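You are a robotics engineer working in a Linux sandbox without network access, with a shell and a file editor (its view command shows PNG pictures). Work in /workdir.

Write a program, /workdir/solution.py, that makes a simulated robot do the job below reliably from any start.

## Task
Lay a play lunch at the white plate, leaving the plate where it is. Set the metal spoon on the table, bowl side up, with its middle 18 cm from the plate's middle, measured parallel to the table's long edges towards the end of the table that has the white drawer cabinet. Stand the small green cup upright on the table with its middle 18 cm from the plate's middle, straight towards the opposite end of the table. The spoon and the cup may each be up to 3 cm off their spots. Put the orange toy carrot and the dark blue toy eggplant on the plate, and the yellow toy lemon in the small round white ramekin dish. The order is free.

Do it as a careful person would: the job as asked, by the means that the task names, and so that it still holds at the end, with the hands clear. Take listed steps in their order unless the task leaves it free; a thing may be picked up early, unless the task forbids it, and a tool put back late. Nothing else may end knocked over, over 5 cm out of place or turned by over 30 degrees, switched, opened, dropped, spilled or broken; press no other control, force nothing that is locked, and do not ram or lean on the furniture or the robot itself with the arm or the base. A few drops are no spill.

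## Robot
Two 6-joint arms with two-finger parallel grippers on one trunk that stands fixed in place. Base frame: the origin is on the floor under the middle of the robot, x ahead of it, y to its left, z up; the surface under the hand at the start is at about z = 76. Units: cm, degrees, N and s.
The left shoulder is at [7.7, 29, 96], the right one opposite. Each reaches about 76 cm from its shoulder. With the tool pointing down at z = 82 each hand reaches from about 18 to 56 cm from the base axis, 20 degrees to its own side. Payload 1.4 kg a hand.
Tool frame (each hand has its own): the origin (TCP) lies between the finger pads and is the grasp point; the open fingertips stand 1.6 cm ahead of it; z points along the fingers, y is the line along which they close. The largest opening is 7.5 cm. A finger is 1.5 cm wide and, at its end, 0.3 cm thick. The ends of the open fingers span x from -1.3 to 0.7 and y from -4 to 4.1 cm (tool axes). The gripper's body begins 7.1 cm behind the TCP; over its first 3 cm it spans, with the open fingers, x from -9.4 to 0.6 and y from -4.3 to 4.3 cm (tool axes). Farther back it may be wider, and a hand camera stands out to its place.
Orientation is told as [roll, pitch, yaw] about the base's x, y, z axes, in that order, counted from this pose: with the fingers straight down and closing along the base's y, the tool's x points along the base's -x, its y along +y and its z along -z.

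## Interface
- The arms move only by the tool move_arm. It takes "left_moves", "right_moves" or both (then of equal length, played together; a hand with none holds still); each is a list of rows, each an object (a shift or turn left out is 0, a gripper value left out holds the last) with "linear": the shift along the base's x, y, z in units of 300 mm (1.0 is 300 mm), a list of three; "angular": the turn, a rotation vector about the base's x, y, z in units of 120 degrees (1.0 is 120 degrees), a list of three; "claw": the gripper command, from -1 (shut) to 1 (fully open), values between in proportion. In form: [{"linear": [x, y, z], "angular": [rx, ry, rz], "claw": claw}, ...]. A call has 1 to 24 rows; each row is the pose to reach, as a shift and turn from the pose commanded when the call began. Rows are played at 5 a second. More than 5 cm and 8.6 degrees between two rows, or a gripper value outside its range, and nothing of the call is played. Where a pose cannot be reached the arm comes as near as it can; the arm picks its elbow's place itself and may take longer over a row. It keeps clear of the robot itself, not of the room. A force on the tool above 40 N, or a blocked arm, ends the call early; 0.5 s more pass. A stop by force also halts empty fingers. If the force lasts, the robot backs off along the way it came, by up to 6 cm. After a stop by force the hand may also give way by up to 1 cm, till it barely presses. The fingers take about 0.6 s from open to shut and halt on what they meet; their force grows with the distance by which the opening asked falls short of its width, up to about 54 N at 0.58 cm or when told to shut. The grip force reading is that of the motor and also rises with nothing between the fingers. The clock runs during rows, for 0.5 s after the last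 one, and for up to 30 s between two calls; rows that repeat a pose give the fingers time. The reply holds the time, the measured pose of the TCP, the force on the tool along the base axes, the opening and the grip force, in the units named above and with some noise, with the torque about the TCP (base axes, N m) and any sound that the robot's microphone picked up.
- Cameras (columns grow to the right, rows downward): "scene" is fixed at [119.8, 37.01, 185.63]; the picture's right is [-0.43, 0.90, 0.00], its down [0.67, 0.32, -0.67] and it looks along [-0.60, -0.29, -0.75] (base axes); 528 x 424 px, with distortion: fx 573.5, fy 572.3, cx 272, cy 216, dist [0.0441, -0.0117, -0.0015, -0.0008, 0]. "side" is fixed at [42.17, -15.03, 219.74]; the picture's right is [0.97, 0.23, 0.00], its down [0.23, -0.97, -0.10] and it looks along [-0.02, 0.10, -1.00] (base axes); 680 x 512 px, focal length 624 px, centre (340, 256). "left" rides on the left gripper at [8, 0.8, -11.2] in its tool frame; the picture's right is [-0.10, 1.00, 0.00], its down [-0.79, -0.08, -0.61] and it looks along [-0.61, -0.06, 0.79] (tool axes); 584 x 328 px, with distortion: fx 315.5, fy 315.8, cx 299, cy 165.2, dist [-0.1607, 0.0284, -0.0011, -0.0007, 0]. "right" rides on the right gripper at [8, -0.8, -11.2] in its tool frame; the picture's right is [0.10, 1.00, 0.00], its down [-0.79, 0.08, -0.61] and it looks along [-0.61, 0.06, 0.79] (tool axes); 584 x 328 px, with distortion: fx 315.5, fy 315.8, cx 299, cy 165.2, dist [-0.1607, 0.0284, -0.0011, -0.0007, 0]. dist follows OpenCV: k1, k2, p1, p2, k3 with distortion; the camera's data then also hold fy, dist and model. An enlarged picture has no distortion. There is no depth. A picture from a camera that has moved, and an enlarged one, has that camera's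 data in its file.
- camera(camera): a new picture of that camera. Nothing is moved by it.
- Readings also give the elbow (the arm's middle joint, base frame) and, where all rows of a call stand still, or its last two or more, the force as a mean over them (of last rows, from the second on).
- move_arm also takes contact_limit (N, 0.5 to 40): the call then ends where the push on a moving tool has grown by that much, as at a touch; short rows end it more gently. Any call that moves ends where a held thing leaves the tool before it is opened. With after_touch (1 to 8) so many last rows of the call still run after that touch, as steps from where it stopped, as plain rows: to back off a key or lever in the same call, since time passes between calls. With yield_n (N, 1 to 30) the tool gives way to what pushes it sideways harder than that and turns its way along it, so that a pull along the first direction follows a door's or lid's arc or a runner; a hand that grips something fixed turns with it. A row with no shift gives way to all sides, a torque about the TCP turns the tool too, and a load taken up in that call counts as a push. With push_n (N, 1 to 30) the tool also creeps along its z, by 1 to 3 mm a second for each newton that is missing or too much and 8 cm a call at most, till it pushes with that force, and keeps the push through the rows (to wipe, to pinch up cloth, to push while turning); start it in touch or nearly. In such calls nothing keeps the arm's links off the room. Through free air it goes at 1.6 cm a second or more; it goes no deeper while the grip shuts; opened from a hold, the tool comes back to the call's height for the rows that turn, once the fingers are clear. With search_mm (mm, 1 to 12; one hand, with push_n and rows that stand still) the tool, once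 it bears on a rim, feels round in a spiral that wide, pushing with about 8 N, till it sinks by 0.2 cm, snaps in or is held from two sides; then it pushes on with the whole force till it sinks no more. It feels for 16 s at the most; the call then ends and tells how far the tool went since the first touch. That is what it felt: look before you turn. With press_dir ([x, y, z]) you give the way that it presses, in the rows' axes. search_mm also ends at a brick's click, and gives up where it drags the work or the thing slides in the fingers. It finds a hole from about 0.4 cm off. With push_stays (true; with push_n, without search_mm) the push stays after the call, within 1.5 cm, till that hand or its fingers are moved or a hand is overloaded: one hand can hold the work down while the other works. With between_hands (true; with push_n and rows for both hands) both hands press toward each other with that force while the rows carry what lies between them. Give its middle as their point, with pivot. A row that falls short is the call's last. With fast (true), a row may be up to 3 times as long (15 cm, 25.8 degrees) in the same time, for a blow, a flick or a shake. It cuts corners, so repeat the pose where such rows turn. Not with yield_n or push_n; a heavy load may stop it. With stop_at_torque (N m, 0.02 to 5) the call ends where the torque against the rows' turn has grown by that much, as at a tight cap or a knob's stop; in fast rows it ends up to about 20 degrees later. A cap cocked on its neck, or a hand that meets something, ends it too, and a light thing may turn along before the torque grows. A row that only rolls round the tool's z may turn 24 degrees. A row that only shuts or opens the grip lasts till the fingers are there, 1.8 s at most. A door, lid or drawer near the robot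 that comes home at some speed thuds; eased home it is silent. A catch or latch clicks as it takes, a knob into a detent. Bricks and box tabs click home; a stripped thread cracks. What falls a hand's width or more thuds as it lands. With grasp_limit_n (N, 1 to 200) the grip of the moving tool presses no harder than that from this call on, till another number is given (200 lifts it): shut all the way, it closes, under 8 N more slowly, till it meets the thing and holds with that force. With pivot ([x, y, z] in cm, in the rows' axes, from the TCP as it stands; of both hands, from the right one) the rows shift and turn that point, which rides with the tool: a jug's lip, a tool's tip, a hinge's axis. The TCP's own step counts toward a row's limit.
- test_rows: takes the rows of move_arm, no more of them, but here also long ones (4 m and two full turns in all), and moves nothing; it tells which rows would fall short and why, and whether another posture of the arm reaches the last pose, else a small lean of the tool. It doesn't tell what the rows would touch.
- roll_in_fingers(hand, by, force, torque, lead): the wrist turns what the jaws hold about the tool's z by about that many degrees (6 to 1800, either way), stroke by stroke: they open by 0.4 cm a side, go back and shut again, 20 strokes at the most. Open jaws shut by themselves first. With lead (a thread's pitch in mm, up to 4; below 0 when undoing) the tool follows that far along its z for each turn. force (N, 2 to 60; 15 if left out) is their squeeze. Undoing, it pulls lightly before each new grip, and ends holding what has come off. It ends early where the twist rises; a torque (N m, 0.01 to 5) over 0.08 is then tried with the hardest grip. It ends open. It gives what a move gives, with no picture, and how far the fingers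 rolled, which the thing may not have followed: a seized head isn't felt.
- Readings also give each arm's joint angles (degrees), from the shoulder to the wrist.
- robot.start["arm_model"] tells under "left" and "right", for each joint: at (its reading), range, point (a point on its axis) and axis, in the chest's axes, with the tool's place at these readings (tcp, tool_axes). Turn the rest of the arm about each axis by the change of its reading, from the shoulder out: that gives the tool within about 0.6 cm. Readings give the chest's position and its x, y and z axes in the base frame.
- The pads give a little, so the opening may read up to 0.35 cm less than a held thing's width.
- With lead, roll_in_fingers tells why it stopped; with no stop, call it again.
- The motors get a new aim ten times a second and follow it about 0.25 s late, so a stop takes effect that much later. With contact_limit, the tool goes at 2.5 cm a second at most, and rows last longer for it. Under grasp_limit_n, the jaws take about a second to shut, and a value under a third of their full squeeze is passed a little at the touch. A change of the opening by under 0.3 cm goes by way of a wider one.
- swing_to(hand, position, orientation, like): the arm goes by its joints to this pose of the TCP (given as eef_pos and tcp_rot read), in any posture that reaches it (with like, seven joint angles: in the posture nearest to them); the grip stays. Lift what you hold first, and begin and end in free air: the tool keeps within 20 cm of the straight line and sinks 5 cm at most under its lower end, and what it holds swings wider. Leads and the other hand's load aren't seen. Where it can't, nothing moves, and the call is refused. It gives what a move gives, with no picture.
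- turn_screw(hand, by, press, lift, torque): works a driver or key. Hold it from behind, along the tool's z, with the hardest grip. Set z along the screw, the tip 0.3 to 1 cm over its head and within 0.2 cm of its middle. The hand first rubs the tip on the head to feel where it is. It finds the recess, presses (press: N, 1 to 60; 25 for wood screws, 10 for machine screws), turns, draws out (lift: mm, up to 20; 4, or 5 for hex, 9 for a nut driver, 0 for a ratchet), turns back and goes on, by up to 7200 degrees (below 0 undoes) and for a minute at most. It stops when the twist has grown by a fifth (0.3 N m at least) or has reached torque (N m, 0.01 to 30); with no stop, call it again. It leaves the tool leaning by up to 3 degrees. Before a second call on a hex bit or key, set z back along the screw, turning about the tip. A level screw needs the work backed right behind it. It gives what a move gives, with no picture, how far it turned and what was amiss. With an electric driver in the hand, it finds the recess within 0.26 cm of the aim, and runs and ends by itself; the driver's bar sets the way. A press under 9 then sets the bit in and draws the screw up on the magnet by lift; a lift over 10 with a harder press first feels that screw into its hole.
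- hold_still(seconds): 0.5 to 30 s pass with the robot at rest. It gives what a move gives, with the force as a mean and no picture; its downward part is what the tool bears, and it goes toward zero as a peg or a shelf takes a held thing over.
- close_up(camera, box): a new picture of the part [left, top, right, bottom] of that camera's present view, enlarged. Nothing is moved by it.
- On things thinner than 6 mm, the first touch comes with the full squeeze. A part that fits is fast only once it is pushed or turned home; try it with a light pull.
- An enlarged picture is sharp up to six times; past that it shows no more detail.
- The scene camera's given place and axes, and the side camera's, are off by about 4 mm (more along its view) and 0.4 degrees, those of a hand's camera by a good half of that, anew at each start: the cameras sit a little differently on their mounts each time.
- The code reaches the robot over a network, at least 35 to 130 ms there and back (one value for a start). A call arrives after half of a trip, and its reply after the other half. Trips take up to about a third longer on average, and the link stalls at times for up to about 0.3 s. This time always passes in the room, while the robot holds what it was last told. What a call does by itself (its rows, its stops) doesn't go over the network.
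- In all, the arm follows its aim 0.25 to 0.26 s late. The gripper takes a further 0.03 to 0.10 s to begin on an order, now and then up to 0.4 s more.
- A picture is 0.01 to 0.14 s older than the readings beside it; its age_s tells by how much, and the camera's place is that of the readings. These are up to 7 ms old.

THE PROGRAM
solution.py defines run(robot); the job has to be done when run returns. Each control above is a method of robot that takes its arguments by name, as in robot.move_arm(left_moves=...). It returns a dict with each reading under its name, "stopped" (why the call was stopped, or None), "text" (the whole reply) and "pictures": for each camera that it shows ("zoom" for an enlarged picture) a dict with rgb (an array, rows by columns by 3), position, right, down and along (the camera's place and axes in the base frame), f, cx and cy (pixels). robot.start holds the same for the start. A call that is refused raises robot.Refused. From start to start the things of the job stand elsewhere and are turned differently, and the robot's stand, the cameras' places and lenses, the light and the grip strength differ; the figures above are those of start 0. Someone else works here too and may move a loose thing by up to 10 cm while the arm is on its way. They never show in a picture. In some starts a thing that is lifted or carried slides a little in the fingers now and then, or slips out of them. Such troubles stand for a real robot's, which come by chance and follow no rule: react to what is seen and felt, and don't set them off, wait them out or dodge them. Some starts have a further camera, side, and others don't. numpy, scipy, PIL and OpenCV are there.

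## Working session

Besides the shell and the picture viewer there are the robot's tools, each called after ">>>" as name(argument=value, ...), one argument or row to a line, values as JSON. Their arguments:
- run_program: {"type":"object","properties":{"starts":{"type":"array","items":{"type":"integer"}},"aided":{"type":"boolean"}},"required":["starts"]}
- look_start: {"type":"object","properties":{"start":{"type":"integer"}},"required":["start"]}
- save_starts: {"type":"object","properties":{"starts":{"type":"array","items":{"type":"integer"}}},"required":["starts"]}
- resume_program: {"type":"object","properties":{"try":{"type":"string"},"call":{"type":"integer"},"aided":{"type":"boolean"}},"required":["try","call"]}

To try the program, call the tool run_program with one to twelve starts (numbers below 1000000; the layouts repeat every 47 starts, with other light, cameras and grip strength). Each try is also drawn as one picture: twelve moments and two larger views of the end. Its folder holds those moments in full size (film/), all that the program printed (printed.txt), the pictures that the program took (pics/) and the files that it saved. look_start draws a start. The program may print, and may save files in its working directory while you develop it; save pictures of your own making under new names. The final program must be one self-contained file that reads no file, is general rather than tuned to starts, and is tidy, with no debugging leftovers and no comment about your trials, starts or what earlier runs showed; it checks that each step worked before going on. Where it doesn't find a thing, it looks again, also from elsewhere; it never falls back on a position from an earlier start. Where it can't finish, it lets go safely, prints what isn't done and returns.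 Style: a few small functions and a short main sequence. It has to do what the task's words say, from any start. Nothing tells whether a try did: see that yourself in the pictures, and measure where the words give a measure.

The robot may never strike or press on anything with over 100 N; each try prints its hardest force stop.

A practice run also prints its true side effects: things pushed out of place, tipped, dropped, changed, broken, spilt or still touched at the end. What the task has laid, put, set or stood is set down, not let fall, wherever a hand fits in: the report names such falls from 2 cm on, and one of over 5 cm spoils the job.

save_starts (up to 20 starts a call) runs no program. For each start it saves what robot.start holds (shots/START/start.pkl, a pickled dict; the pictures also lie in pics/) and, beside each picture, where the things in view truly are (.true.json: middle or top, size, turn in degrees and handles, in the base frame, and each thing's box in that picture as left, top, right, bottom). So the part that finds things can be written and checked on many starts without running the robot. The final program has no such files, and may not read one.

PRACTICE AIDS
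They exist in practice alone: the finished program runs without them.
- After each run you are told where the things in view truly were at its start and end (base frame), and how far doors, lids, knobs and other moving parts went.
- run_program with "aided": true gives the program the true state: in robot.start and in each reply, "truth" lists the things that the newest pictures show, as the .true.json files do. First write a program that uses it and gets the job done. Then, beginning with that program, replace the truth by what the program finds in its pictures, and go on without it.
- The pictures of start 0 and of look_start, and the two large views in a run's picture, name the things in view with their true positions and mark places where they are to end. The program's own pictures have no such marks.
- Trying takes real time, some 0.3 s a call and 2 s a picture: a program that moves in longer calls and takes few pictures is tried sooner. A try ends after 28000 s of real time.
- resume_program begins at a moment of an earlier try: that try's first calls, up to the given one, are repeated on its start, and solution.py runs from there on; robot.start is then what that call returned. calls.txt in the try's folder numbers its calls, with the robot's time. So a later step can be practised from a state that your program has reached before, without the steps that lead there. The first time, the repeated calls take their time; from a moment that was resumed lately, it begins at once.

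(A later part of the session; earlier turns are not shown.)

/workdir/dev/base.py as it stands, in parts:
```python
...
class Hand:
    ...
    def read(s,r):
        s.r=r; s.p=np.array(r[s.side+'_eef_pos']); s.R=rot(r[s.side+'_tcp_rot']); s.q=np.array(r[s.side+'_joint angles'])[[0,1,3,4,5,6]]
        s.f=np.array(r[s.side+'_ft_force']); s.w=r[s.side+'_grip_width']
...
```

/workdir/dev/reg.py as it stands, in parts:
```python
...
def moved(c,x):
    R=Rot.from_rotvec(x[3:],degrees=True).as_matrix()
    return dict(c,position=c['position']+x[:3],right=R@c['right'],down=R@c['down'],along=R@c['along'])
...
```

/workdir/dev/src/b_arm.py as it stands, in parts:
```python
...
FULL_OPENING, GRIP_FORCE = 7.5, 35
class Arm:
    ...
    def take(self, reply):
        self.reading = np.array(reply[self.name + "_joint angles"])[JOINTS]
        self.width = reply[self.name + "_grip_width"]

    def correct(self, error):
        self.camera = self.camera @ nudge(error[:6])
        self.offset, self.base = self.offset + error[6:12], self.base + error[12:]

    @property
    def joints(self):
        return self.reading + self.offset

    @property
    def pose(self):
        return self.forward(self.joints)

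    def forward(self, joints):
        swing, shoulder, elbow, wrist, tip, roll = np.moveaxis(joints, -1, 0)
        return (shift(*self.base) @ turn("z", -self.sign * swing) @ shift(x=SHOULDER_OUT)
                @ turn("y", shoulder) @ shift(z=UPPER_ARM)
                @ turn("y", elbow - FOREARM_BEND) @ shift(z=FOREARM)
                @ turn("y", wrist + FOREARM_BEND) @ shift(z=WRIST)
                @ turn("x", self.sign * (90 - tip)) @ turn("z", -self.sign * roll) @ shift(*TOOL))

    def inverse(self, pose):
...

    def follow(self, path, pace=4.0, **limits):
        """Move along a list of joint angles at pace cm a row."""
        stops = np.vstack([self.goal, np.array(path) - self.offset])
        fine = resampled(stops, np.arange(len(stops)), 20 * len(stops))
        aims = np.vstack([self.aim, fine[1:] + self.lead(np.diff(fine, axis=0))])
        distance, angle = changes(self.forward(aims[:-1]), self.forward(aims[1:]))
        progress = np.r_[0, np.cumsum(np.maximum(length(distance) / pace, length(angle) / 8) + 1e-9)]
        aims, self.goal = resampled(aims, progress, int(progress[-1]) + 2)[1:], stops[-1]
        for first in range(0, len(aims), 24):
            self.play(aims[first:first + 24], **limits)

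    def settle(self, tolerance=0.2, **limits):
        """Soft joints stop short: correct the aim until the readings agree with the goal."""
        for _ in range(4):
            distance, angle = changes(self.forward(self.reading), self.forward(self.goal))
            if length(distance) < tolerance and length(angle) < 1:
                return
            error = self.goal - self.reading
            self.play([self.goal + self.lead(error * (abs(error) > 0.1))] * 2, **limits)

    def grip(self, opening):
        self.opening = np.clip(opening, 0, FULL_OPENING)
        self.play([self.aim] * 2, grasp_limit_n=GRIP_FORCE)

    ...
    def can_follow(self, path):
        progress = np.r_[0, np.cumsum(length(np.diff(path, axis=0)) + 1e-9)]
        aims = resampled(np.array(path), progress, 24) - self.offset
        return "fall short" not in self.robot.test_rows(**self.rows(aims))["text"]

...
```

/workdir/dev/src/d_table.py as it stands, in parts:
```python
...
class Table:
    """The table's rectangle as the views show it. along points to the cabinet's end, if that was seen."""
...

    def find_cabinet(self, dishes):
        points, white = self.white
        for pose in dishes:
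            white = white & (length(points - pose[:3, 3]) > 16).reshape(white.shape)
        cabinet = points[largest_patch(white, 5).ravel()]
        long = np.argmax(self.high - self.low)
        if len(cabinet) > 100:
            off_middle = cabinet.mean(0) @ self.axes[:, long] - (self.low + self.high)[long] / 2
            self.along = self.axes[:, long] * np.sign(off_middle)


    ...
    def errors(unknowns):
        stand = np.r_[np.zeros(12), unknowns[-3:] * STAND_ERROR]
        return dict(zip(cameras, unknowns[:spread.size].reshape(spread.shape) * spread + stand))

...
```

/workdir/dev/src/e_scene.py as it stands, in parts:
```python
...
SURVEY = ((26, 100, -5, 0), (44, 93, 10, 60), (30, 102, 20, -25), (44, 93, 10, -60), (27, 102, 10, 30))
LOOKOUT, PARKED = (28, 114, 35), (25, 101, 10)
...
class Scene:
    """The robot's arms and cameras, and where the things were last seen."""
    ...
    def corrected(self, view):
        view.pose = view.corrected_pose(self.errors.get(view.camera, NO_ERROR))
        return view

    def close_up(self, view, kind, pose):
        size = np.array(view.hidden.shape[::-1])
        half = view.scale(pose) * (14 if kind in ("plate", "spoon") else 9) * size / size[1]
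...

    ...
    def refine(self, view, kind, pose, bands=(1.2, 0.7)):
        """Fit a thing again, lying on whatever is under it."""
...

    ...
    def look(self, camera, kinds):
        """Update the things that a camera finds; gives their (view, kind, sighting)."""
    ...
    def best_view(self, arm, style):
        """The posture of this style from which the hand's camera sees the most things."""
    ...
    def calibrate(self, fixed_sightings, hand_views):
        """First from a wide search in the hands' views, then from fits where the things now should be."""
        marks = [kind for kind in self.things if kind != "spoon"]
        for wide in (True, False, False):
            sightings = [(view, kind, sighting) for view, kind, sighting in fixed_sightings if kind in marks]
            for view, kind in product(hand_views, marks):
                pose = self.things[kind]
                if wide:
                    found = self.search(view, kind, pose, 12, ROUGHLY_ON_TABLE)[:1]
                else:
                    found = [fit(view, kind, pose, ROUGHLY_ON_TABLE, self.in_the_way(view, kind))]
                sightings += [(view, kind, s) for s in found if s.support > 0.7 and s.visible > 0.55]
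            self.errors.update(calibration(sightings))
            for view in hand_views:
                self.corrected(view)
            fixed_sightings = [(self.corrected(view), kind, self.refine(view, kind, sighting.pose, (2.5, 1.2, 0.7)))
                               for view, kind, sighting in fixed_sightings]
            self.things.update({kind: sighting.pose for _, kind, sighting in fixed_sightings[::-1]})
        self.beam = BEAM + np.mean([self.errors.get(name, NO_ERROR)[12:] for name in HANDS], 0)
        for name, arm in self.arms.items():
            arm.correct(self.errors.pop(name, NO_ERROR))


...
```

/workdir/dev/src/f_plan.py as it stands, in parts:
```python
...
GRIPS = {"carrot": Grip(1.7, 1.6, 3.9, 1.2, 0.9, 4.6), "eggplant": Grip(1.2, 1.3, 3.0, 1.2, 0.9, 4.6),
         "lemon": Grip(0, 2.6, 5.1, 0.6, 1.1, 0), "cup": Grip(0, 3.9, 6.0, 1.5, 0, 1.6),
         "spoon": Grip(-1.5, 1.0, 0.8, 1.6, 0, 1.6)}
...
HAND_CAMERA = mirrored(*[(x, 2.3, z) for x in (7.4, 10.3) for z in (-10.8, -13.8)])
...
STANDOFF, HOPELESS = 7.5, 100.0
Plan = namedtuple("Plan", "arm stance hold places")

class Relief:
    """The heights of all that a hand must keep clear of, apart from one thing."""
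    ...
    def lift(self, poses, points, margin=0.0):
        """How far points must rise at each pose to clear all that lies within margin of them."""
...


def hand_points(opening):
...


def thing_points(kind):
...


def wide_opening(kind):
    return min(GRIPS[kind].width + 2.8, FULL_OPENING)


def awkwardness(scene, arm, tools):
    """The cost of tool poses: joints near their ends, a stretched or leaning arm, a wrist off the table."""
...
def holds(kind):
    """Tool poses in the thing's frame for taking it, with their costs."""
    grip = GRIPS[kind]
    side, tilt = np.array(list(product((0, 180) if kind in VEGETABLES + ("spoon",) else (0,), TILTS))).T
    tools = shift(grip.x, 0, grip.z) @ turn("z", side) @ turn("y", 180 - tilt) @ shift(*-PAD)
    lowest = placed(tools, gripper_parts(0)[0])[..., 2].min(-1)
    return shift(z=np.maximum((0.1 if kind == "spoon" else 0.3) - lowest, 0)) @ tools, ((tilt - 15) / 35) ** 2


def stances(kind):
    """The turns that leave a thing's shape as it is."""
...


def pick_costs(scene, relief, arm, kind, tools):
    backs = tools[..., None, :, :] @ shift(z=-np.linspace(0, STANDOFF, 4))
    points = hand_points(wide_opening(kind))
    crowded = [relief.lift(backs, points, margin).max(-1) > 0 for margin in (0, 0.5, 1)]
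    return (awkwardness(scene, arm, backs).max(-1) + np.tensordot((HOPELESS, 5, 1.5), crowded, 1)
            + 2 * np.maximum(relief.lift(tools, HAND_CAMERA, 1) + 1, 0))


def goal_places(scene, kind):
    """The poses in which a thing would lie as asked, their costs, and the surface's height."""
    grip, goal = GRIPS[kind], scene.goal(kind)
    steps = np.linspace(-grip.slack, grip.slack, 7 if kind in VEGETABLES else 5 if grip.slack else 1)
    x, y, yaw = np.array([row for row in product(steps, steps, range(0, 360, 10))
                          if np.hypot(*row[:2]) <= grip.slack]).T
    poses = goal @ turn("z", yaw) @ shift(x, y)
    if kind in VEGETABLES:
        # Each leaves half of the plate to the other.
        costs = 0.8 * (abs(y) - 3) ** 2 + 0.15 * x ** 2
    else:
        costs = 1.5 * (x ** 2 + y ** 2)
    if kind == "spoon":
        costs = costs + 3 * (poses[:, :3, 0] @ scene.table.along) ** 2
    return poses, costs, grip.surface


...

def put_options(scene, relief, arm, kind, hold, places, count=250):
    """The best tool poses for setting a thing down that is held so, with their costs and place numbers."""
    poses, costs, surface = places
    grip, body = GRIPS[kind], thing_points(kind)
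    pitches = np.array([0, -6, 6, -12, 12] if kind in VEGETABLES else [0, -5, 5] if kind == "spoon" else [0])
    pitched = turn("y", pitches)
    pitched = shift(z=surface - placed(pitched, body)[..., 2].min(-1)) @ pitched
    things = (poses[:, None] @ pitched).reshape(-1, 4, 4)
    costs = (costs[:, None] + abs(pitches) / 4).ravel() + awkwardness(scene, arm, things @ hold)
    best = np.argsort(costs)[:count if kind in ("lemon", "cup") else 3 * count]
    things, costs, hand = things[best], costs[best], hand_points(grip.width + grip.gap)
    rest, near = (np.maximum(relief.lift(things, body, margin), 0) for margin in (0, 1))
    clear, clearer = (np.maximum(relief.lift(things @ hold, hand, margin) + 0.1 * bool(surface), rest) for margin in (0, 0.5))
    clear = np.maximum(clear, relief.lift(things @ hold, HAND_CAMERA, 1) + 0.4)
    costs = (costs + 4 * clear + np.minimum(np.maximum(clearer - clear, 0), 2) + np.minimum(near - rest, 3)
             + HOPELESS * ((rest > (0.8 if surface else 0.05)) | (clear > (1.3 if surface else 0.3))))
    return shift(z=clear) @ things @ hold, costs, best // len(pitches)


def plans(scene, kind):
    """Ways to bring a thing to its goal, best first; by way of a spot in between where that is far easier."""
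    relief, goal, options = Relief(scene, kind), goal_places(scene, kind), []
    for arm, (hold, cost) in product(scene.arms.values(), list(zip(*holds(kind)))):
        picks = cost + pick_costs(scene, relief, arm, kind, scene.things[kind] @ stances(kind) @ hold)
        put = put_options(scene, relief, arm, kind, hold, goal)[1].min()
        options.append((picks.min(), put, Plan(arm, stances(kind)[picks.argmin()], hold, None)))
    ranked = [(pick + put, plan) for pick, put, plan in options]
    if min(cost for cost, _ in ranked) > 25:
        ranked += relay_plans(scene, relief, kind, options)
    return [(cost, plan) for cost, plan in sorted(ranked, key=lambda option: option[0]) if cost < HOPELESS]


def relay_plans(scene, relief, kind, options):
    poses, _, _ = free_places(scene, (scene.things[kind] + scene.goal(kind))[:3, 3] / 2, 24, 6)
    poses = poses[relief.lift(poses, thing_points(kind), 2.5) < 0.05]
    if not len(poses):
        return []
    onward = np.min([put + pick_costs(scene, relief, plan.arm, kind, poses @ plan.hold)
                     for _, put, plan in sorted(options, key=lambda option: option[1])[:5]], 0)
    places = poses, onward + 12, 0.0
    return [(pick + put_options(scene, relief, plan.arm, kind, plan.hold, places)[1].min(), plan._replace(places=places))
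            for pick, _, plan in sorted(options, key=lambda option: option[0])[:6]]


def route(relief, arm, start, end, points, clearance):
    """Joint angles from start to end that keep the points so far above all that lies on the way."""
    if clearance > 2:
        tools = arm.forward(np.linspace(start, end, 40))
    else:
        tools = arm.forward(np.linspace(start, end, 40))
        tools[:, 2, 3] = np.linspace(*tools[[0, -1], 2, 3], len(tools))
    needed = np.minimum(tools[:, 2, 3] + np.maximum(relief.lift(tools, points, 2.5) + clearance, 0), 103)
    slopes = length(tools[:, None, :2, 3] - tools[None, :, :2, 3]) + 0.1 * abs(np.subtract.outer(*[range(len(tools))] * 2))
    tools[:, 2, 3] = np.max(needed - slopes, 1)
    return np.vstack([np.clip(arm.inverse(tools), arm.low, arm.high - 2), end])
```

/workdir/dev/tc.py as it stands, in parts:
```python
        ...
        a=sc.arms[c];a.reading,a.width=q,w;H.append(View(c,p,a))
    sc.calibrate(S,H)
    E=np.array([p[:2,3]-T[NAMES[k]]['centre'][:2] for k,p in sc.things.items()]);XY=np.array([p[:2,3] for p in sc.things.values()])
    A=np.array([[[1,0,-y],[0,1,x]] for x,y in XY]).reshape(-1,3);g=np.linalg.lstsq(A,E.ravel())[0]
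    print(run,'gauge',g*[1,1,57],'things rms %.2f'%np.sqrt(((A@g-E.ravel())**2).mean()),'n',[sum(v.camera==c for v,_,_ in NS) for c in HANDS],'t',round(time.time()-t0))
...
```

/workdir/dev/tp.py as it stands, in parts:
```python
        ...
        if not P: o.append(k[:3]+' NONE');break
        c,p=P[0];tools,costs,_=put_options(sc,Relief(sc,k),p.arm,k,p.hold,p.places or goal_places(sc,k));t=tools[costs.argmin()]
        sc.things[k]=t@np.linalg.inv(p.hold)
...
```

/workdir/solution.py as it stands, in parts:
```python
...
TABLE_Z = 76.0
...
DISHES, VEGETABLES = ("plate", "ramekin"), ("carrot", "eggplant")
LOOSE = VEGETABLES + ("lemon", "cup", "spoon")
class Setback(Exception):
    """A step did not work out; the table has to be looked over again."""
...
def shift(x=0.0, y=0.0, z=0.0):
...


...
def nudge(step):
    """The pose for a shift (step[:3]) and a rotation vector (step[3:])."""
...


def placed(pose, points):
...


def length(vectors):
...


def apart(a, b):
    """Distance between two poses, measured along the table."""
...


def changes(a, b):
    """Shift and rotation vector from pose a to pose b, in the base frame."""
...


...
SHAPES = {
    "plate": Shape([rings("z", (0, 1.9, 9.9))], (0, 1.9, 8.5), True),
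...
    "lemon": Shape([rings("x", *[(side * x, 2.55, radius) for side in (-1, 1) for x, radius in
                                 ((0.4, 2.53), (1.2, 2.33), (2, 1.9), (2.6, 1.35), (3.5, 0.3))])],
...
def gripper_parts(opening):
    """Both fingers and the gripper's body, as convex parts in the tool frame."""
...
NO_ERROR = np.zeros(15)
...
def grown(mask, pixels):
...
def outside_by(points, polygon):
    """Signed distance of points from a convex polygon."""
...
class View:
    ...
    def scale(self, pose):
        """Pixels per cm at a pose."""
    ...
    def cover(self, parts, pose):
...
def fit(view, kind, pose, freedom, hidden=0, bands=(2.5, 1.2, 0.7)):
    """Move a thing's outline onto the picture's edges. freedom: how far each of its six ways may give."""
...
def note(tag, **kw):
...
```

```bash
cd /workdir/dev; python3 - <<'E'
p='/workdir/dev/src/f_plan.py';s=open(p).read()
s=s.replace('''def wide_opening(kind):
    return min(GRIPS[kind].width + 2.8, FULL_OPENING)


''','')
s=s.replace('"arm stance hold places"','"arm stance hold opening places"')
i=s.index("def pick_costs");j=s.index("def goal_places")
s=s[:i]+'''def openings(kind):
    """How wide the fingers may stand on the way in, each with its cost."""
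    return {min(GRIPS[kind].width + spare, FULL_OPENING): cost for spare, cost in ((1.5, 4), (2.8, 0))}


def pick_costs(scene, relief, arm, tools, opening):
    backs = tools[..., None, :, :] @ shift(z=-np.linspace(0, STANDOFF, 4))
    crowded = [relief.lift(backs, hand_points(opening), margin).max(-1) > 0 for margin in (0, 0.5, 1)]
    return (awkwardness(scene, arm, backs).max(-1) + np.tensordot((HOPELESS, 5, 1.5), crowded, 1)
            + 2 * np.maximum(relief.lift(tools, HAND_CAMERA, 1) + 1, 0))


'''+s[j:]
s=s.replace('''        picks = cost + pick_costs(scene, relief, arm, kind, scene.things[kind] @ stances(kind) @ hold)
        put = put_options(scene, relief, arm, kind, hold, goal)[1].min()
        options.append((picks.min(), put, Plan(arm, stances(kind)[picks.argmin()], hold, None)))
''','''        put = put_options(scene, relief, arm, kind, hold, goal)[1].min()
        for opening, extra in openings(kind).items():
            picks = cost + extra + pick_costs(scene, relief, arm, scene.things[kind] @ stances(kind) @ hold, opening)
            options.append((picks.min(), put, Plan(arm, stances(kind)[picks.argmin()], hold, opening, None)))
''').replace("> 25:","> 18:").replace("onward + 12","onward + 11")
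s=s.replace("pick_costs(scene, relief, plan.arm, kind, poses @ plan.hold)","pick_costs(scene, relief, plan.arm, poses @ plan.hold, plan.opening)").replace("option[1])[:5]","option[1])[:8]")
s=s.replace("abs(pitches) / 4).ravel()","abs(pitches) / 5 + 4 * abs(pitched[:, 2, 3] - surface)).ravel()")
s=s.replace("return shift(z=clear) @ things @ hold, costs, best // len(pitches)","return shift(z=clear) @ things @ hold, costs").replace(", with their costs and place numbers",", with their costs")
s=s.replace("def put_options(scene, relief, arm, kind, hold, places, count=250):","def put_options(scene, relief, arm, kind, hold, places, near=None):")
s=s.replace('''    best = np.argsort(costs)[:count if kind in ("lemon", "cup") else 3 * count]
''','''    if near is not None:
        distance, angle = changes(near, things @ hold)
        costs = costs + 0.3 * length(distance[:, :2]) + length(angle) / 15
    best = np.argsort(costs)[:700]
''').replace("rest, near = (","rest, brush = (").replace("near - rest","brush - rest")
i=s.index("def route(")
s=s[:i]+'''def route(relief, arm, start, end, points, clearance):
    """Joint angles from start to end that keep the points so far above all that lies on the way."""
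    tools = arm.forward(np.linspace(start, end, 40))
    tools[:, 2, 3] = np.linspace(*tools[[0, -1], 2, 3], len(tools))
    needed = tools[:, 2, 3] + np.clip(relief.lift(tools, points, 2.5) + clearance, 0, 15)
    tools[:, 2, 3] = np.max(needed - apart(tools[:, None], tools[None]), 1)
    return np.vstack([np.clip(arm.inverse(tools), arm.low, arm.high - 2), end])
'''
open(p,'w').write(s)
p='/workdir/dev/src/b_arm.py';s=open(p).read()
s=s.replace('''    def settle(''','''    def go_straight(self, pose, pace):
        """Move the tool along a straight line."""
        start = self.forward(self.goal + self.offset)
        distance, angle = changes(start, pose)
        poses = [shift(*start[:3, 3] + part * distance) @ nudge(np.r_[0, 0, 0, part * angle]) @ shift(*-start[:3, 3]) @ start
                 for part in np.linspace(0.1, 1, 10)]
        self.follow(np.clip(self.inverse(np.array(poses)), self.low, self.high - 1), pace)

    def settle(''').replace(", **limits):\n        \"\"\"Move","):\n        \"\"\"Move").replace("tolerance=0.2, **limits","tolerance=0.2").replace("first + 24], **limits","first + 24]").replace("] * 2, **limits","] * 2")
s=s.replace('''    def grip(self, opening):''','''    @property
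    def shortfall(self):
        return length(changes(self.forward(self.reading), self.forward(self.goal))[0])

    def grip(self, opening):''')
open(p,'w').write(s)
s=open('tp.py').read().replace("tools,costs,_=","tools,costs=");open('tp.py','w').write(s)
E
cat > src/g_act.py <<'E'


# ---------------------------------------------------------------- handling

IN_HAND = np.array([1.0, 0.15, 0.7, 1.0, 10.0, 4.0])


def travel(scene, arm, end, points=(), clearance=5.0, pace=4.0, without=None):
    points = np.vstack([hand_points(arm.opening), *points])
    arm.follow(route(Relief(scene, without), arm, arm.goal + arm.offset, end, points, clearance), pace)


def park(scene, arm):
    travel(scene, arm, arm.posture(-50, *PARKED))


def choose(scene, kinds):
    """The next thing to move and the plan for it: the given order, unless a later thing is much easier."""
    options = []
    for rank, kind in enumerate(kinds):
        options += [(cost + 5 * rank, kind, plan) for cost, plan in plans(scene, kind)[:6]]
        if options and min(cost for cost, _, _ in options) < 5 * rank + 8:
            break
    for _, kind, plan in sorted(options, key=lambda option: option[0]):
        if rehearse(scene, kind, plan):
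            return kind, plan
    return None, None


def rehearse(scene, kind, plan):
    """Whether the robot's own check passes the whole of a plan."""
    arm, grasp = plan.arm, scene.things[kind] @ plan.stance @ plan.hold
    tools, costs = put_options(scene, Relief(scene, kind), arm, kind, plan.hold, plan.places or goal_places(scene, kind))
    put, up = tools[costs.argmin()], shift(z=5)
    poses = np.array([grasp @ shift(z=-STANDOFF), grasp, up @ grasp, up @ put, put])
    return arm.can_follow(np.vstack([arm.joints, arm.inverse(poses)]))


def sight_target(scene, arm, kind, plan):
    """The tool pose for the grasp, as the hand's own camera shows the thing."""
    view, expected = scene.view(arm.name), scene.things[kind]
    sighting = scene.refine(view, kind, expected, (2.5, 1.2, 0.7))
    note("target", kind=kind, pose=sighting.pose, expected=expected, support=sighting.support, visible=sighting.visible, tool=arm.pose, view=view.pose)
    distance, angle = changes(expected, sighting.pose)
    if sighting.support < 0.6 or length(distance) > 2.5 or length(angle) > 25:
        raise Setback(f"the {kind} is not where it was")
    scene.things[kind] = expected @ shift(*distance @ expected[:3, :3]) if SHAPES[kind].round else sighting.pose
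    return scene.things[kind] @ plan.stance @ plan.hold


def pick(scene, kind, plan):
    arm = plan.arm
    arm.opening = plan.opening
    above = scene.things[kind] @ plan.stance @ plan.hold @ shift(z=-STANDOFF)
    travel(scene, arm, arm.inverse(above), clearance=3)
    for back in (4.2, 0):
        arm.go_straight(sight_target(scene, arm, kind, plan) @ shift(z=-back), pace=1.2)
        arm.settle()
    if arm.shortfall > 0.7:
        raise Setback(f"the fingers are blocked on the way to the {kind}")
    arm.grip(0)
    note("grip", kind=kind, width=arm.width, tool=arm.pose, short=arm.shortfall)
    check_hold(arm, kind)
    return np.linalg.inv(scene.things[kind] @ plan.stance) @ arm.pose


def holding(arm, kind):
    return arm.opening == 0 and 0.5 * GRIPS[kind].width - 0.15 < arm.width < 1.15 * GRIPS[kind].width + 0.5


def check_hold(arm, kind):
    if not holding(arm, kind):
        raise Setback(f"the {kind} is not in the fingers")


def sight_hold(view, arm, kind, hold):
    """How the thing sits in the fingers now."""
    check_hold(arm, kind)
    sighting = fit(view, kind, arm.pose @ np.linalg.inv(hold), IN_HAND)
    note("hold", kind=kind, pose=sighting.pose, expected=arm.pose @ np.linalg.inv(hold), support=sighting.support, visible=sighting.visible, width=arm.width, view=view.pose)
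    return np.linalg.inv(sighting.pose) @ arm.pose if sighting.support > 0.6 else hold


def check_dish(scene, view, arm, kind, hold):
    """Follow the dish that a thing is bound for, in case it has been moved."""
    dish = "ramekin" if kind == "lemon" else "plate"
    load = [placed(np.linalg.inv(hold), part) for part in SHAPES[kind].parts]
    for camera in (arm.name, *scene.fixed):
        if camera != arm.name:
            view = scene.close_up(scene.view(camera), dish, scene.things[dish])
            view.hidden |= grown(view.cover(gripper_parts(arm.width), arm.pose), 0.8 * view.scale(arm.pose))
        view.hidden |= grown(view.cover(load, arm.pose), 0.4 * view.scale(arm.pose))
        sighting = scene.refine(view, dish, scene.things[dish])
        note("dish", kind=dish, pose=sighting.pose, expected=scene.things[dish], support=sighting.support, visible=sighting.visible, view=view.pose)
        if sighting.support > 0.7 and sighting.visible > 0.25:
            scene.things[dish] = sighting.pose
            return
    scene.look(scene.fixed[0], [dish])


def put(scene, arm, kind, hold, places=None):
    """Carry a thing to its goal, or to one of the given places, and set it down."""
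    target = None
    for _ in range(4):
        relief = Relief(scene, kind)
        tools, costs = put_options(scene, relief, arm, kind, hold, places or goal_places(scene, kind), target)
        if costs.min() > HOPELESS:
            raise Setback(f"there is no way to set the {kind} down")
        previous, target = target, tools[costs.argmin()]
        load = placed(np.linalg.inv(hold), thing_points(kind))
        above = shift(z=max(relief.lift(target, load, 2.5), 0) + 2) @ target
        if previous is not None and apart(previous, target) < 1.5 and length(changes(previous, target)[1]) < 15:
            break
        travel(scene, arm, arm.inverse(above), [load], 2, pace=3, without=kind)
        arm.settle(0.4)
        view = scene.view(arm.name)
        hold = sight_hold(view, arm, kind, hold)
        if places is None and GRIPS[kind].surface:
            check_dish(scene, view, arm, kind, hold)
    else:
        raise Setback(f"the place for the {kind} keeps changing")
    for pose in (shift(z=-1) @ above, target):
        arm.go_straight(pose, pace=0.8)
        arm.settle()
    scene.things[kind] = arm.pose @ np.linalg.inv(hold)
    note("put", kind=kind, pose=scene.things[kind], target=target, tool=arm.pose, short=arm.shortfall)
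    arm.grip(arm.width + GRIPS[kind].gap + 0.2)
    rise(arm, 6)


def rise(arm, height):
    arm.go_straight(shift(z=height) @ arm.forward(arm.goal + arm.offset), pace=1.5)


def move_thing(scene, kind, plan):
    hold = pick(scene, kind, plan)
    rise(plan.arm, 2.5)
    hold = sight_hold(scene.view(plan.arm.name), plan.arm, kind, hold)
    put(scene, plan.arm, kind, hold, plan.places)


def in_place(scene, kind):
    goal = scene.goal(kind)
    if kind not in scene.things or goal is None:
        return False
    if kind in VEGETABLES:
        return length(placed(scene.things[kind], thing_points(kind))[:, :2] - goal[:2, 3]).max() < 10.3
    return apart(scene.things[kind], goal) < (2.8 if kind == "lemon" else 2.2)


def survey(scene):
    """Find the things and the table, and calibrate cameras and arms on them."""
    for arm in scene.arms.values():
        arm.opening = 0.4
        arm.follow([arm.posture(-50, *PARKED)])
    views = [scene.view(camera) for camera in scene.fixed]
    scene.table = Table(views)
    sightings = scene.look(scene.fixed[0], DISHES + LOOSE)
    hand_views = []
    for arm in scene.arms.values():
        for posture in [scene.best_view(arm, style) for style in SURVEY] + [arm.posture(swing, *LOOKOUT) for swing in (25, -45)]:
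            arm.follow([posture])
            hand_views.append(scene.view(arm.name))
        arm.follow([arm.posture(-50, *PARKED)])
    before = dict(scene.things)
    scene.calibrate(sightings, hand_views)
    scene.table = Table([scene.corrected(view) for view in views] + hand_views)
    scene.table.find_cabinet([scene.things[dish] for dish in DISHES if dish in scene.things])
    scene.table.forget_clutter_at(scene.things)
    for name, arm in scene.arms.items():
        arm.correct(scene.errors.pop(name, NO_ERROR))
    note('things1', things=dict(scene.things), arms={n:(a.base,a.offset,a.camera) for n,a in scene.arms.items()}, errors=dict(scene.errors), table=dict(vars(scene.table), white=None))


def run(robot):
    scene = Scene(robot)
    survey(scene)
    for _ in range(12):
        found = [kind for _, kind, _ in scene.look(scene.fixed[0], DISHES + LOOSE)]
        note("look", things=dict(scene.things), found=found)
        kind, plan = choose(scene, [kind for kind in LOOSE if kind in found and not in_place(scene, kind)])
        if plan is None:
            break
        note("plan", kind=kind, arm=plan.arm.name, hold=plan.hold, relay=plan.places is not None)
        try:
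            move_thing(scene, kind, plan)
        except Setback as setback:
            print("setback:", setback)
            plan.arm.grip(plan.opening)
            rise(plan.arm, 5)
        park(scene, plan.arm)
    print("not done:", [kind for kind in LOOSE if not in_place(scene, kind)])
E
python3 - <<'E'
p='/workdir/dev/src/e_scene.py';s=open(p).read()
s=s.replace('''        for name, arm in self.arms.items():
            arm.correct(self.errors.pop(name, NO_ERROR))
''','')
open(p,'w').write(s)
p='/workdir/dev/src/d_table.py';s=open(p).read()
s=s.replace('''    def find_cabinet(''','''    def forget_clutter_at(self, things):
        for kind, pose in things.items():
            points = placed(pose, np.vstack(SHAPES[kind].parts))
            radius = 4 + points[:, 2].max() - TABLE_Z
            outline = cv2.convexHull(points[:, :2].astype(np.float32))[:, 0]
            self.clutter = self.clutter[outside_by(self.clutter[:, :2], outline) > radius]

    def find_cabinet(''')
open(p,'w').write(s)
p='/workdir/dev/tc.py';s=open(p).read()
s=s.replace("    sc.calibrate(S,H)\n","    sc.calibrate(S,H)\n    for n,a in sc.arms.items(): a.correct(sc.errors.pop(n))\n")
open(p,'w').write(s)
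E
cat > build.sh <<'E'
#!/bin/bash
cd /workdir/dev; cat src/[a-z]_*.py > ../solution.py; python3 -m py_compile ../solution.py && wc -l ../solution.py
E
chmod +x build.sh; ./build.sh; python3 tp.py 9 20 5
```

```text
1073 ../solution.py
9 car l c16 t10/10 z0.9 d3.4 b31 | egg l c8 t30/36 z1.1 d3.4 b23 | lem r c4 t10/10 z1.1 d0.0 b51 | cup l c1 t30/30 z0.0 d0.0 b57 | spo r c6 t20/25 z0.6 d0.0 b29 9s
20 car l* c20 t0/0 z0.0 d32.6 b59 | car r c8 t50/56 z1.4 d4.3 b31 | egg l* c20 t10/10 z-0.0 d38.6 b90 | egg r c9 t50/56 z1.5 d4.3 b25 | lem r c3 t10/10 z1.1 d0.0 b59 | cup l c8 t55/55 z0.0 d0.8 b25 | spo r c6 t50/50 z0.0 d0.0 b25 14s
5 car r c13 t20/32 z2.5 d3.4 b22 | egg l* c14 t0/0 z-0.0 d24.0 b64 | egg l c2 t44/44 z0.9 d3.1 b41 | lem r c4 t10/10 z1.1 d0.0 b72 | cup l c1 t38/38 z0.0 d0.0 b58 | spo r c8 t20/25 z0.5 d0.0 b26 11s
```

```bash
cd /workdir/dev; cat build.sh; wc -l src/*; cat src/a_geom.py src/b_arm.py
```

```text
#!/bin/bash
cd /workdir/dev; cat src/[a-z]_*.py > ../solution.py; python3 -m py_compile ../solution.py && wc -l ../solution.py
  126 src/a_geom.py
  130 src/b_arm.py
  180 src/c_vision.py
  103 src/d_table.py
  142 src/e_scene.py
  170 src/f_plan.py
  192 src/g_act.py
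   30 src/z_debug.py
 1073 total
"""Lay a play lunch: spoon and cup beside the plate, carrot and eggplant on it, lemon in the ramekin.

Things are found by fitting their outlines in the pictures. The same sightings calibrate the
cameras and the arms' joint readings against each other. Each thing is then picked and set
down along a planned path, and the table is looked over again until nothing is left to do.
Units are cm and degrees. A pose is a 4 x 4 matrix in the base frame.
"""
from collections import namedtuple
from itertools import product

import cv2
import numpy as np
from scipy.optimize import least_squares
from scipy.spatial.transform import Rotation

TABLE_Z = 76.0
SETTING_GAP = 18.0
HANDS = ("left", "right")
DISHES, VEGETABLES = ("plate", "ramekin"), ("carrot", "eggplant")
LOOSE = VEGETABLES + ("lemon", "cup", "spoon")


class Setback(Exception):
    """A step did not work out; the table has to be looked over again."""


# ---------------------------------------------------------------- geometry

def shift(x=0.0, y=0.0, z=0.0):
    offset = np.stack(np.broadcast_arrays(x, y, z), -1)
    pose = np.tile(np.eye(4), offset.shape[:-1] + (1, 1))
    pose[..., :3, 3] = offset
    return pose


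def turn(axis, degrees):
    i, j = {"x": (1, 2), "y": (2, 0), "z": (0, 1)}[axis]
    angle = np.radians(degrees)
    pose = np.tile(np.eye(4), np.shape(angle) + (1, 1))
    pose[..., i, i] = pose[..., j, j] = np.cos(angle)
    pose[..., j, i], pose[..., i, j] = np.sin(angle), -np.sin(angle)
    return pose


def nudge(step):
    """The pose for a shift (step[:3]) and a rotation vector (step[3:])."""
    pose = np.eye(4)
    pose[:3, :3] = cv2.Rodrigues(np.radians(step[3:]))[0]
    pose[:3, 3] = step[:3]
    return pose


def placed(pose, points):
    return points @ np.swapaxes(pose[..., :3, :3], -1, -2) + pose[..., None, :3, 3]


def length(vectors):
    return np.linalg.norm(vectors, axis=-1)


def apart(a, b):
    """Distance between two poses, measured along the table."""
    return length(a[..., :2, 3] - b[..., :2, 3])


def changes(a, b):
    """Shift and rotation vector from pose a to pose b, in the base frame."""
    rotation = Rotation.from_matrix(b[..., :3, :3] @ np.swapaxes(a[..., :3, :3], -1, -2))
    return b[..., :3, 3] - a[..., :3, 3], rotation.as_rotvec(degrees=True)


def resampled(rows, progress, count):
    even = np.linspace(0, progress[-1], count)
    return np.stack([np.interp(even, progress, column) for column in rows.T], 1)


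def camera_pose(picture):
    return np.vstack([np.column_stack([picture[key] for key in ("right", "down", "along", "position")]), (0, 0, 0, 1)])


def rings(axis, *rows):
    """Points on circles (x, z, radius) round the given axis; their hull is one convex part."""
    angle = np.linspace(0, 2 * np.pi, 36, endpoint=False)
    circle = np.stack([np.cos(angle), np.sin(angle), 0 * angle], 1)
    circle = circle[:, ::-1] if axis == "x" else circle
    return np.vstack([circle * radius + (x, 0, z) for x, z, radius in rows])


def mirrored(*rows):
    return np.array([(x, side * y, z) for x, y, z in rows for side in (-1, 1)])


# A thing's frame has its origin on the surface under its middle, x along it and z up.
# parts: convex parts of its outline; core: (x, z, radius) where it looks thickest.
Shape = namedtuple("Shape", "parts core round")
SHAPES = {
    "plate": Shape([rings("z", (0, 1.9, 9.9))], (0, 1.9, 8.5), True),
    "ramekin": Shape([rings("z", (0, 4.45, 4.5))], (0, 4.45, 3.9), True),
    "cup": Shape([rings("z", (0, 0, 2.1), (0, 5.6, 3), (0, 6, 3))], (0, 4, 2.8), True),
    "lemon": Shape([rings("x", *[(side * x, 2.55, radius) for side in (-1, 1) for x, radius in
                                 ((0.4, 2.53), (1.2, 2.33), (2, 1.9), (2.6, 1.35), (3.5, 0.3))])],
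                   (0, 2.55, 2.5), False),
    "carrot": Shape([rings("x", (-5.6, 0.4, 0.3), (0, 1.66, 1.66), (2, 2, 2),
                           (2.9, 2.15, 1.8), (5.6, 2.7, 0.85))], (1.6, 1.95, 1.95), False),
    "eggplant": Shape([rings("x", (-4.5, 1.1, 0.42), (-2.5, 1.25, 1.14), (2.6, 1.55, 1.5),
                             (3.6, 1.6, 1.35), (4.2, 1.65, 0.92), (4.5, 1.65, 0.4))],
                      (2.3, 1.55, 1.55), False),
    "spoon": Shape([rings("z", (4.6, 1.45, 1.3), (5.3, 1.4, 1.72), (6.1, 1.3, 1.95),
                          (6.9, 1.2, 1.82), (7.6, 1.15, 1.55), (8.3, 1.1, 1.1)),
                    mirrored((3.4, 0.3, 1.6), (2.2, 0.28, 1.8), (1, 0.28, 1.5), (-2.6, 0.42, 0.9)),
                    mirrored((-2.6, 0.42, 0.95), (-2.6, 0.42, 0.7), (-6, 0.53, 0.15), (-6, 0.53, 0.35)),
                    mirrored((-6, 0.53, 0.35), (-7.2, 0.55, 0.05), (-9, 0.55, 0.3), (-9.45, 0.2, 0.45))],
                   (6.1, 1.3, 1.6), False),
}


def gripper_parts(opening):
    """Both fingers and the gripper's body, as convex parts in the tool frame."""
    z, across = np.array(list(product((1.6, 1.1, 0.6, 0, -0.6, -1.2, -2, -3.4, -5), (0, 0.5, 1)))).T
    x = 0.6 - across * np.interp(z, (-5, -3.4, 1.6), (10, 6.3, 1.5))
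    thickness = np.interp(z, (-5, -1.7, 1.6), (2.7, 1.2, 0.3))
    finger = np.vstack([np.c_[x, opening / 2 + thickness, z], np.c_[x, opening / 2 + 0 * z, z][::2]])
    body = mirrored(*[(x, y, z) for x in (0.6, -4.4, -9.4) for y, z in
                      ((0, -5), (opening / 2 + 2.7, -5), (opening / 2 + 2.7, -7), (4.3, -7), (4.3, -10))])
    return [finger, finger * (1, -1, 1), body]


# ---------------------------------------------------------------- arms

UPPER_ARM, FOREARM, FOREARM_BEND, WRIST, SHOULDER_OUT = 26.4, 25.22, 13.76, 7.4, 2.0
TOOL = np.array([4.39, 0.0, 16.63])
JOINTS = [0, 1, 3, 4, 5, 6]
LEAST_BEND = 10
FULL_OPENING, GRIP_FORCE = 7.5, 35


class Arm:
    """One arm. Joint angles are true ones, that is readings plus the calibrated offsets."""

    def __init__(self, robot, name):
        model = robot.start["arm_model"][name]
        self.robot, self.name, self.sign = robot, name, 1 if name == "left" else -1
        self.base = np.array(robot.start["chest position"]) + np.array(model["point"][0]) * (1, 1, 0)
        self.low, self.high = np.array(model["range"])[JOINTS].T
        self.low[2] = FOREARM_BEND + LEAST_BEND
        self.offset = np.zeros(6)
        self.take(robot.start)
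        self.camera = np.linalg.inv(self.pose) @ camera_pose(robot.start["pictures"][name])
        self.opening = FULL_OPENING
        self.aim = self.goal = self.reading

    def take(self, reply):
        self.reading = np.array(reply[self.name + "_joint angles"])[JOINTS]
        self.width = reply[self.name + "_grip_width"]

    def correct(self, error):
        self.camera = self.camera @ nudge(error[:6])
        self.offset, self.base = self.offset + error[6:12], self.base + error[12:]

    @property
    def joints(self):
        return self.reading + self.offset

    @property
    def pose(self):
        return self.forward(self.joints)

    def forward(self, joints):
        swing, shoulder, elbow, wrist, tip, roll = np.moveaxis(joints, -1, 0)
        return (shift(*self.base) @ turn("z", -self.sign * swing) @ shift(x=SHOULDER_OUT)
                @ turn("y", shoulder) @ shift(z=UPPER_ARM)
                @ turn("y", elbow - FOREARM_BEND) @ shift(z=FOREARM)
                @ turn("y", wrist + FOREARM_BEND) @ shift(z=WRIST)
                @ turn("x", self.sign * (90 - tip)) @ turn("z", -self.sign * roll) @ shift(*TOOL))

    def inverse(self, pose):
        """Joint angles for a tool pose; beyond reach the elbow is at its least bend."""
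        x, y, height = np.moveaxis(pose[..., :3, 3] - pose[..., :3, :3] @ TOOL - self.base, -1, 0)
        swing = np.degrees(np.arctan2(y, x))
        local = turn("z", -swing) @ pose
        pitch = np.arctan2(local[..., 0, 2], local[..., 2, 2]) % (2 * np.pi)
        tip = np.arcsin(np.clip(local[..., 1, 2], -1, 1))
        roll = np.arctan2(local[..., 1, 0], local[..., 1, 1])
        out, up = np.hypot(x, y) - SHOULDER_OUT - WRIST * np.sin(pitch), height - WRIST * np.cos(pitch)
        cosine = (out ** 2 + up ** 2 - UPPER_ARM ** 2 - FOREARM ** 2) / (2 * UPPER_ARM * FOREARM)
        bend = np.arccos(np.clip(cosine, -1, np.cos(np.radians(LEAST_BEND))))
        shoulder = np.arctan2(out, up) - np.arctan2(FOREARM * np.sin(bend), UPPER_ARM + FOREARM * np.cos(bend))
        shoulder, elbow = np.degrees(shoulder), np.degrees(bend) + FOREARM_BEND
        return np.stack([-self.sign * swing, shoulder, elbow, np.degrees(pitch) - shoulder - elbow,
                         90 + self.sign * np.degrees(tip), -self.sign * np.degrees(roll)], -1)


    def posture(self, swing, radius, z, tilt, twist=0):
        """Joint angles that hold the tool so far out from the arm's base; swing counts inward."""
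        return self.inverse(shift(*self.base[:2], z) @ turn("z", -self.sign * swing) @ shift(x=radius)
                            @ turn("z", -self.sign * twist) @ turn("y", 180 - tilt))

    def lead(self, steps):
        """How far the aim must run ahead of each joint to overcome its friction."""
        lag = np.clip(self.aim - self.reading, -1.3, 1.3)
        return np.where(lag * steps >= 0, lag, -0.7 * lag)

    def follow(self, path, pace=4.0):
        """Move along a list of joint angles at pace cm a row."""
        stops = np.vstack([self.goal, np.array(path) - self.offset])
        fine = resampled(stops, np.arange(len(stops)), 20 * len(stops))
        aims = np.vstack([self.aim, fine[1:] + self.lead(np.diff(fine, axis=0))])
        distance, angle = changes(self.forward(aims[:-1]), self.forward(aims[1:]))
        progress = np.r_[0, np.cumsum(np.maximum(length(distance) / pace, length(angle) / 8) + 1e-9)]
        aims, self.goal = resampled(aims, progress, int(progress[-1]) + 2)[1:], stops[-1]
        for first in range(0, len(aims), 24):
            self.play(aims[first:first + 24])

    def go_straight(self, pose, pace):
        """Move the tool along a straight line."""
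        start = self.forward(self.goal + self.offset)
        distance, angle = changes(start, pose)
        poses = [shift(*start[:3, 3] + part * distance) @ nudge(np.r_[0, 0, 0, part * angle]) @ shift(*-start[:3, 3]) @ start
                 for part in np.linspace(0.1, 1, 10)]
        self.follow(np.clip(self.inverse(np.array(poses)), self.low, self.high - 1), pace)

    def settle(self, tolerance=0.2):
        """Soft joints stop short: correct the aim until the readings agree with the goal."""
        for _ in range(4):
            distance, angle = changes(self.forward(self.reading), self.forward(self.goal))
            if length(distance) < tolerance and length(angle) < 1:
                return
            error = self.goal - self.reading
            self.play([self.goal + self.lead(error * (abs(error) > 0.1))] * 2)

    @property
    def shortfall(self):
        return length(changes(self.forward(self.reading), self.forward(self.goal))[0])

    def grip(self, opening):
        self.opening = np.clip(opening, 0, FULL_OPENING)
        self.play([self.aim] * 2, grasp_limit_n=GRIP_FORCE)

    def rows(self, aims):
        shifts, turns = changes(self.forward(self.aim), self.forward(np.array(aims)))
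        return {self.name + "_moves": [{"linear": (linear / 30).tolist(), "angular": (angular / 120).tolist(),
                                        "claw": float(2 * self.opening / FULL_OPENING - 1)}
                                       for linear, angular in zip(shifts, turns)]}

    def can_follow(self, path):
        progress = np.r_[0, np.cumsum(length(np.diff(path, axis=0)) + 1e-9)]
        aims = resampled(np.array(path), progress, 24) - self.offset
        return "fall short" not in self.robot.test_rows(**self.rows(aims))["text"]

    def play(self, aims, **limits):
        reply = self.robot.move_arm(**self.rows(aims), **limits)
        self.take(reply)
        self.aim = aims[-1]
        if reply["stopped"] or "out of reach" in reply["text"]:
            self.aim = self.goal = self.reading
            raise Setback(f"the {self.name} arm stopped early ({reply['stopped'] or 'out of reach'})")
```

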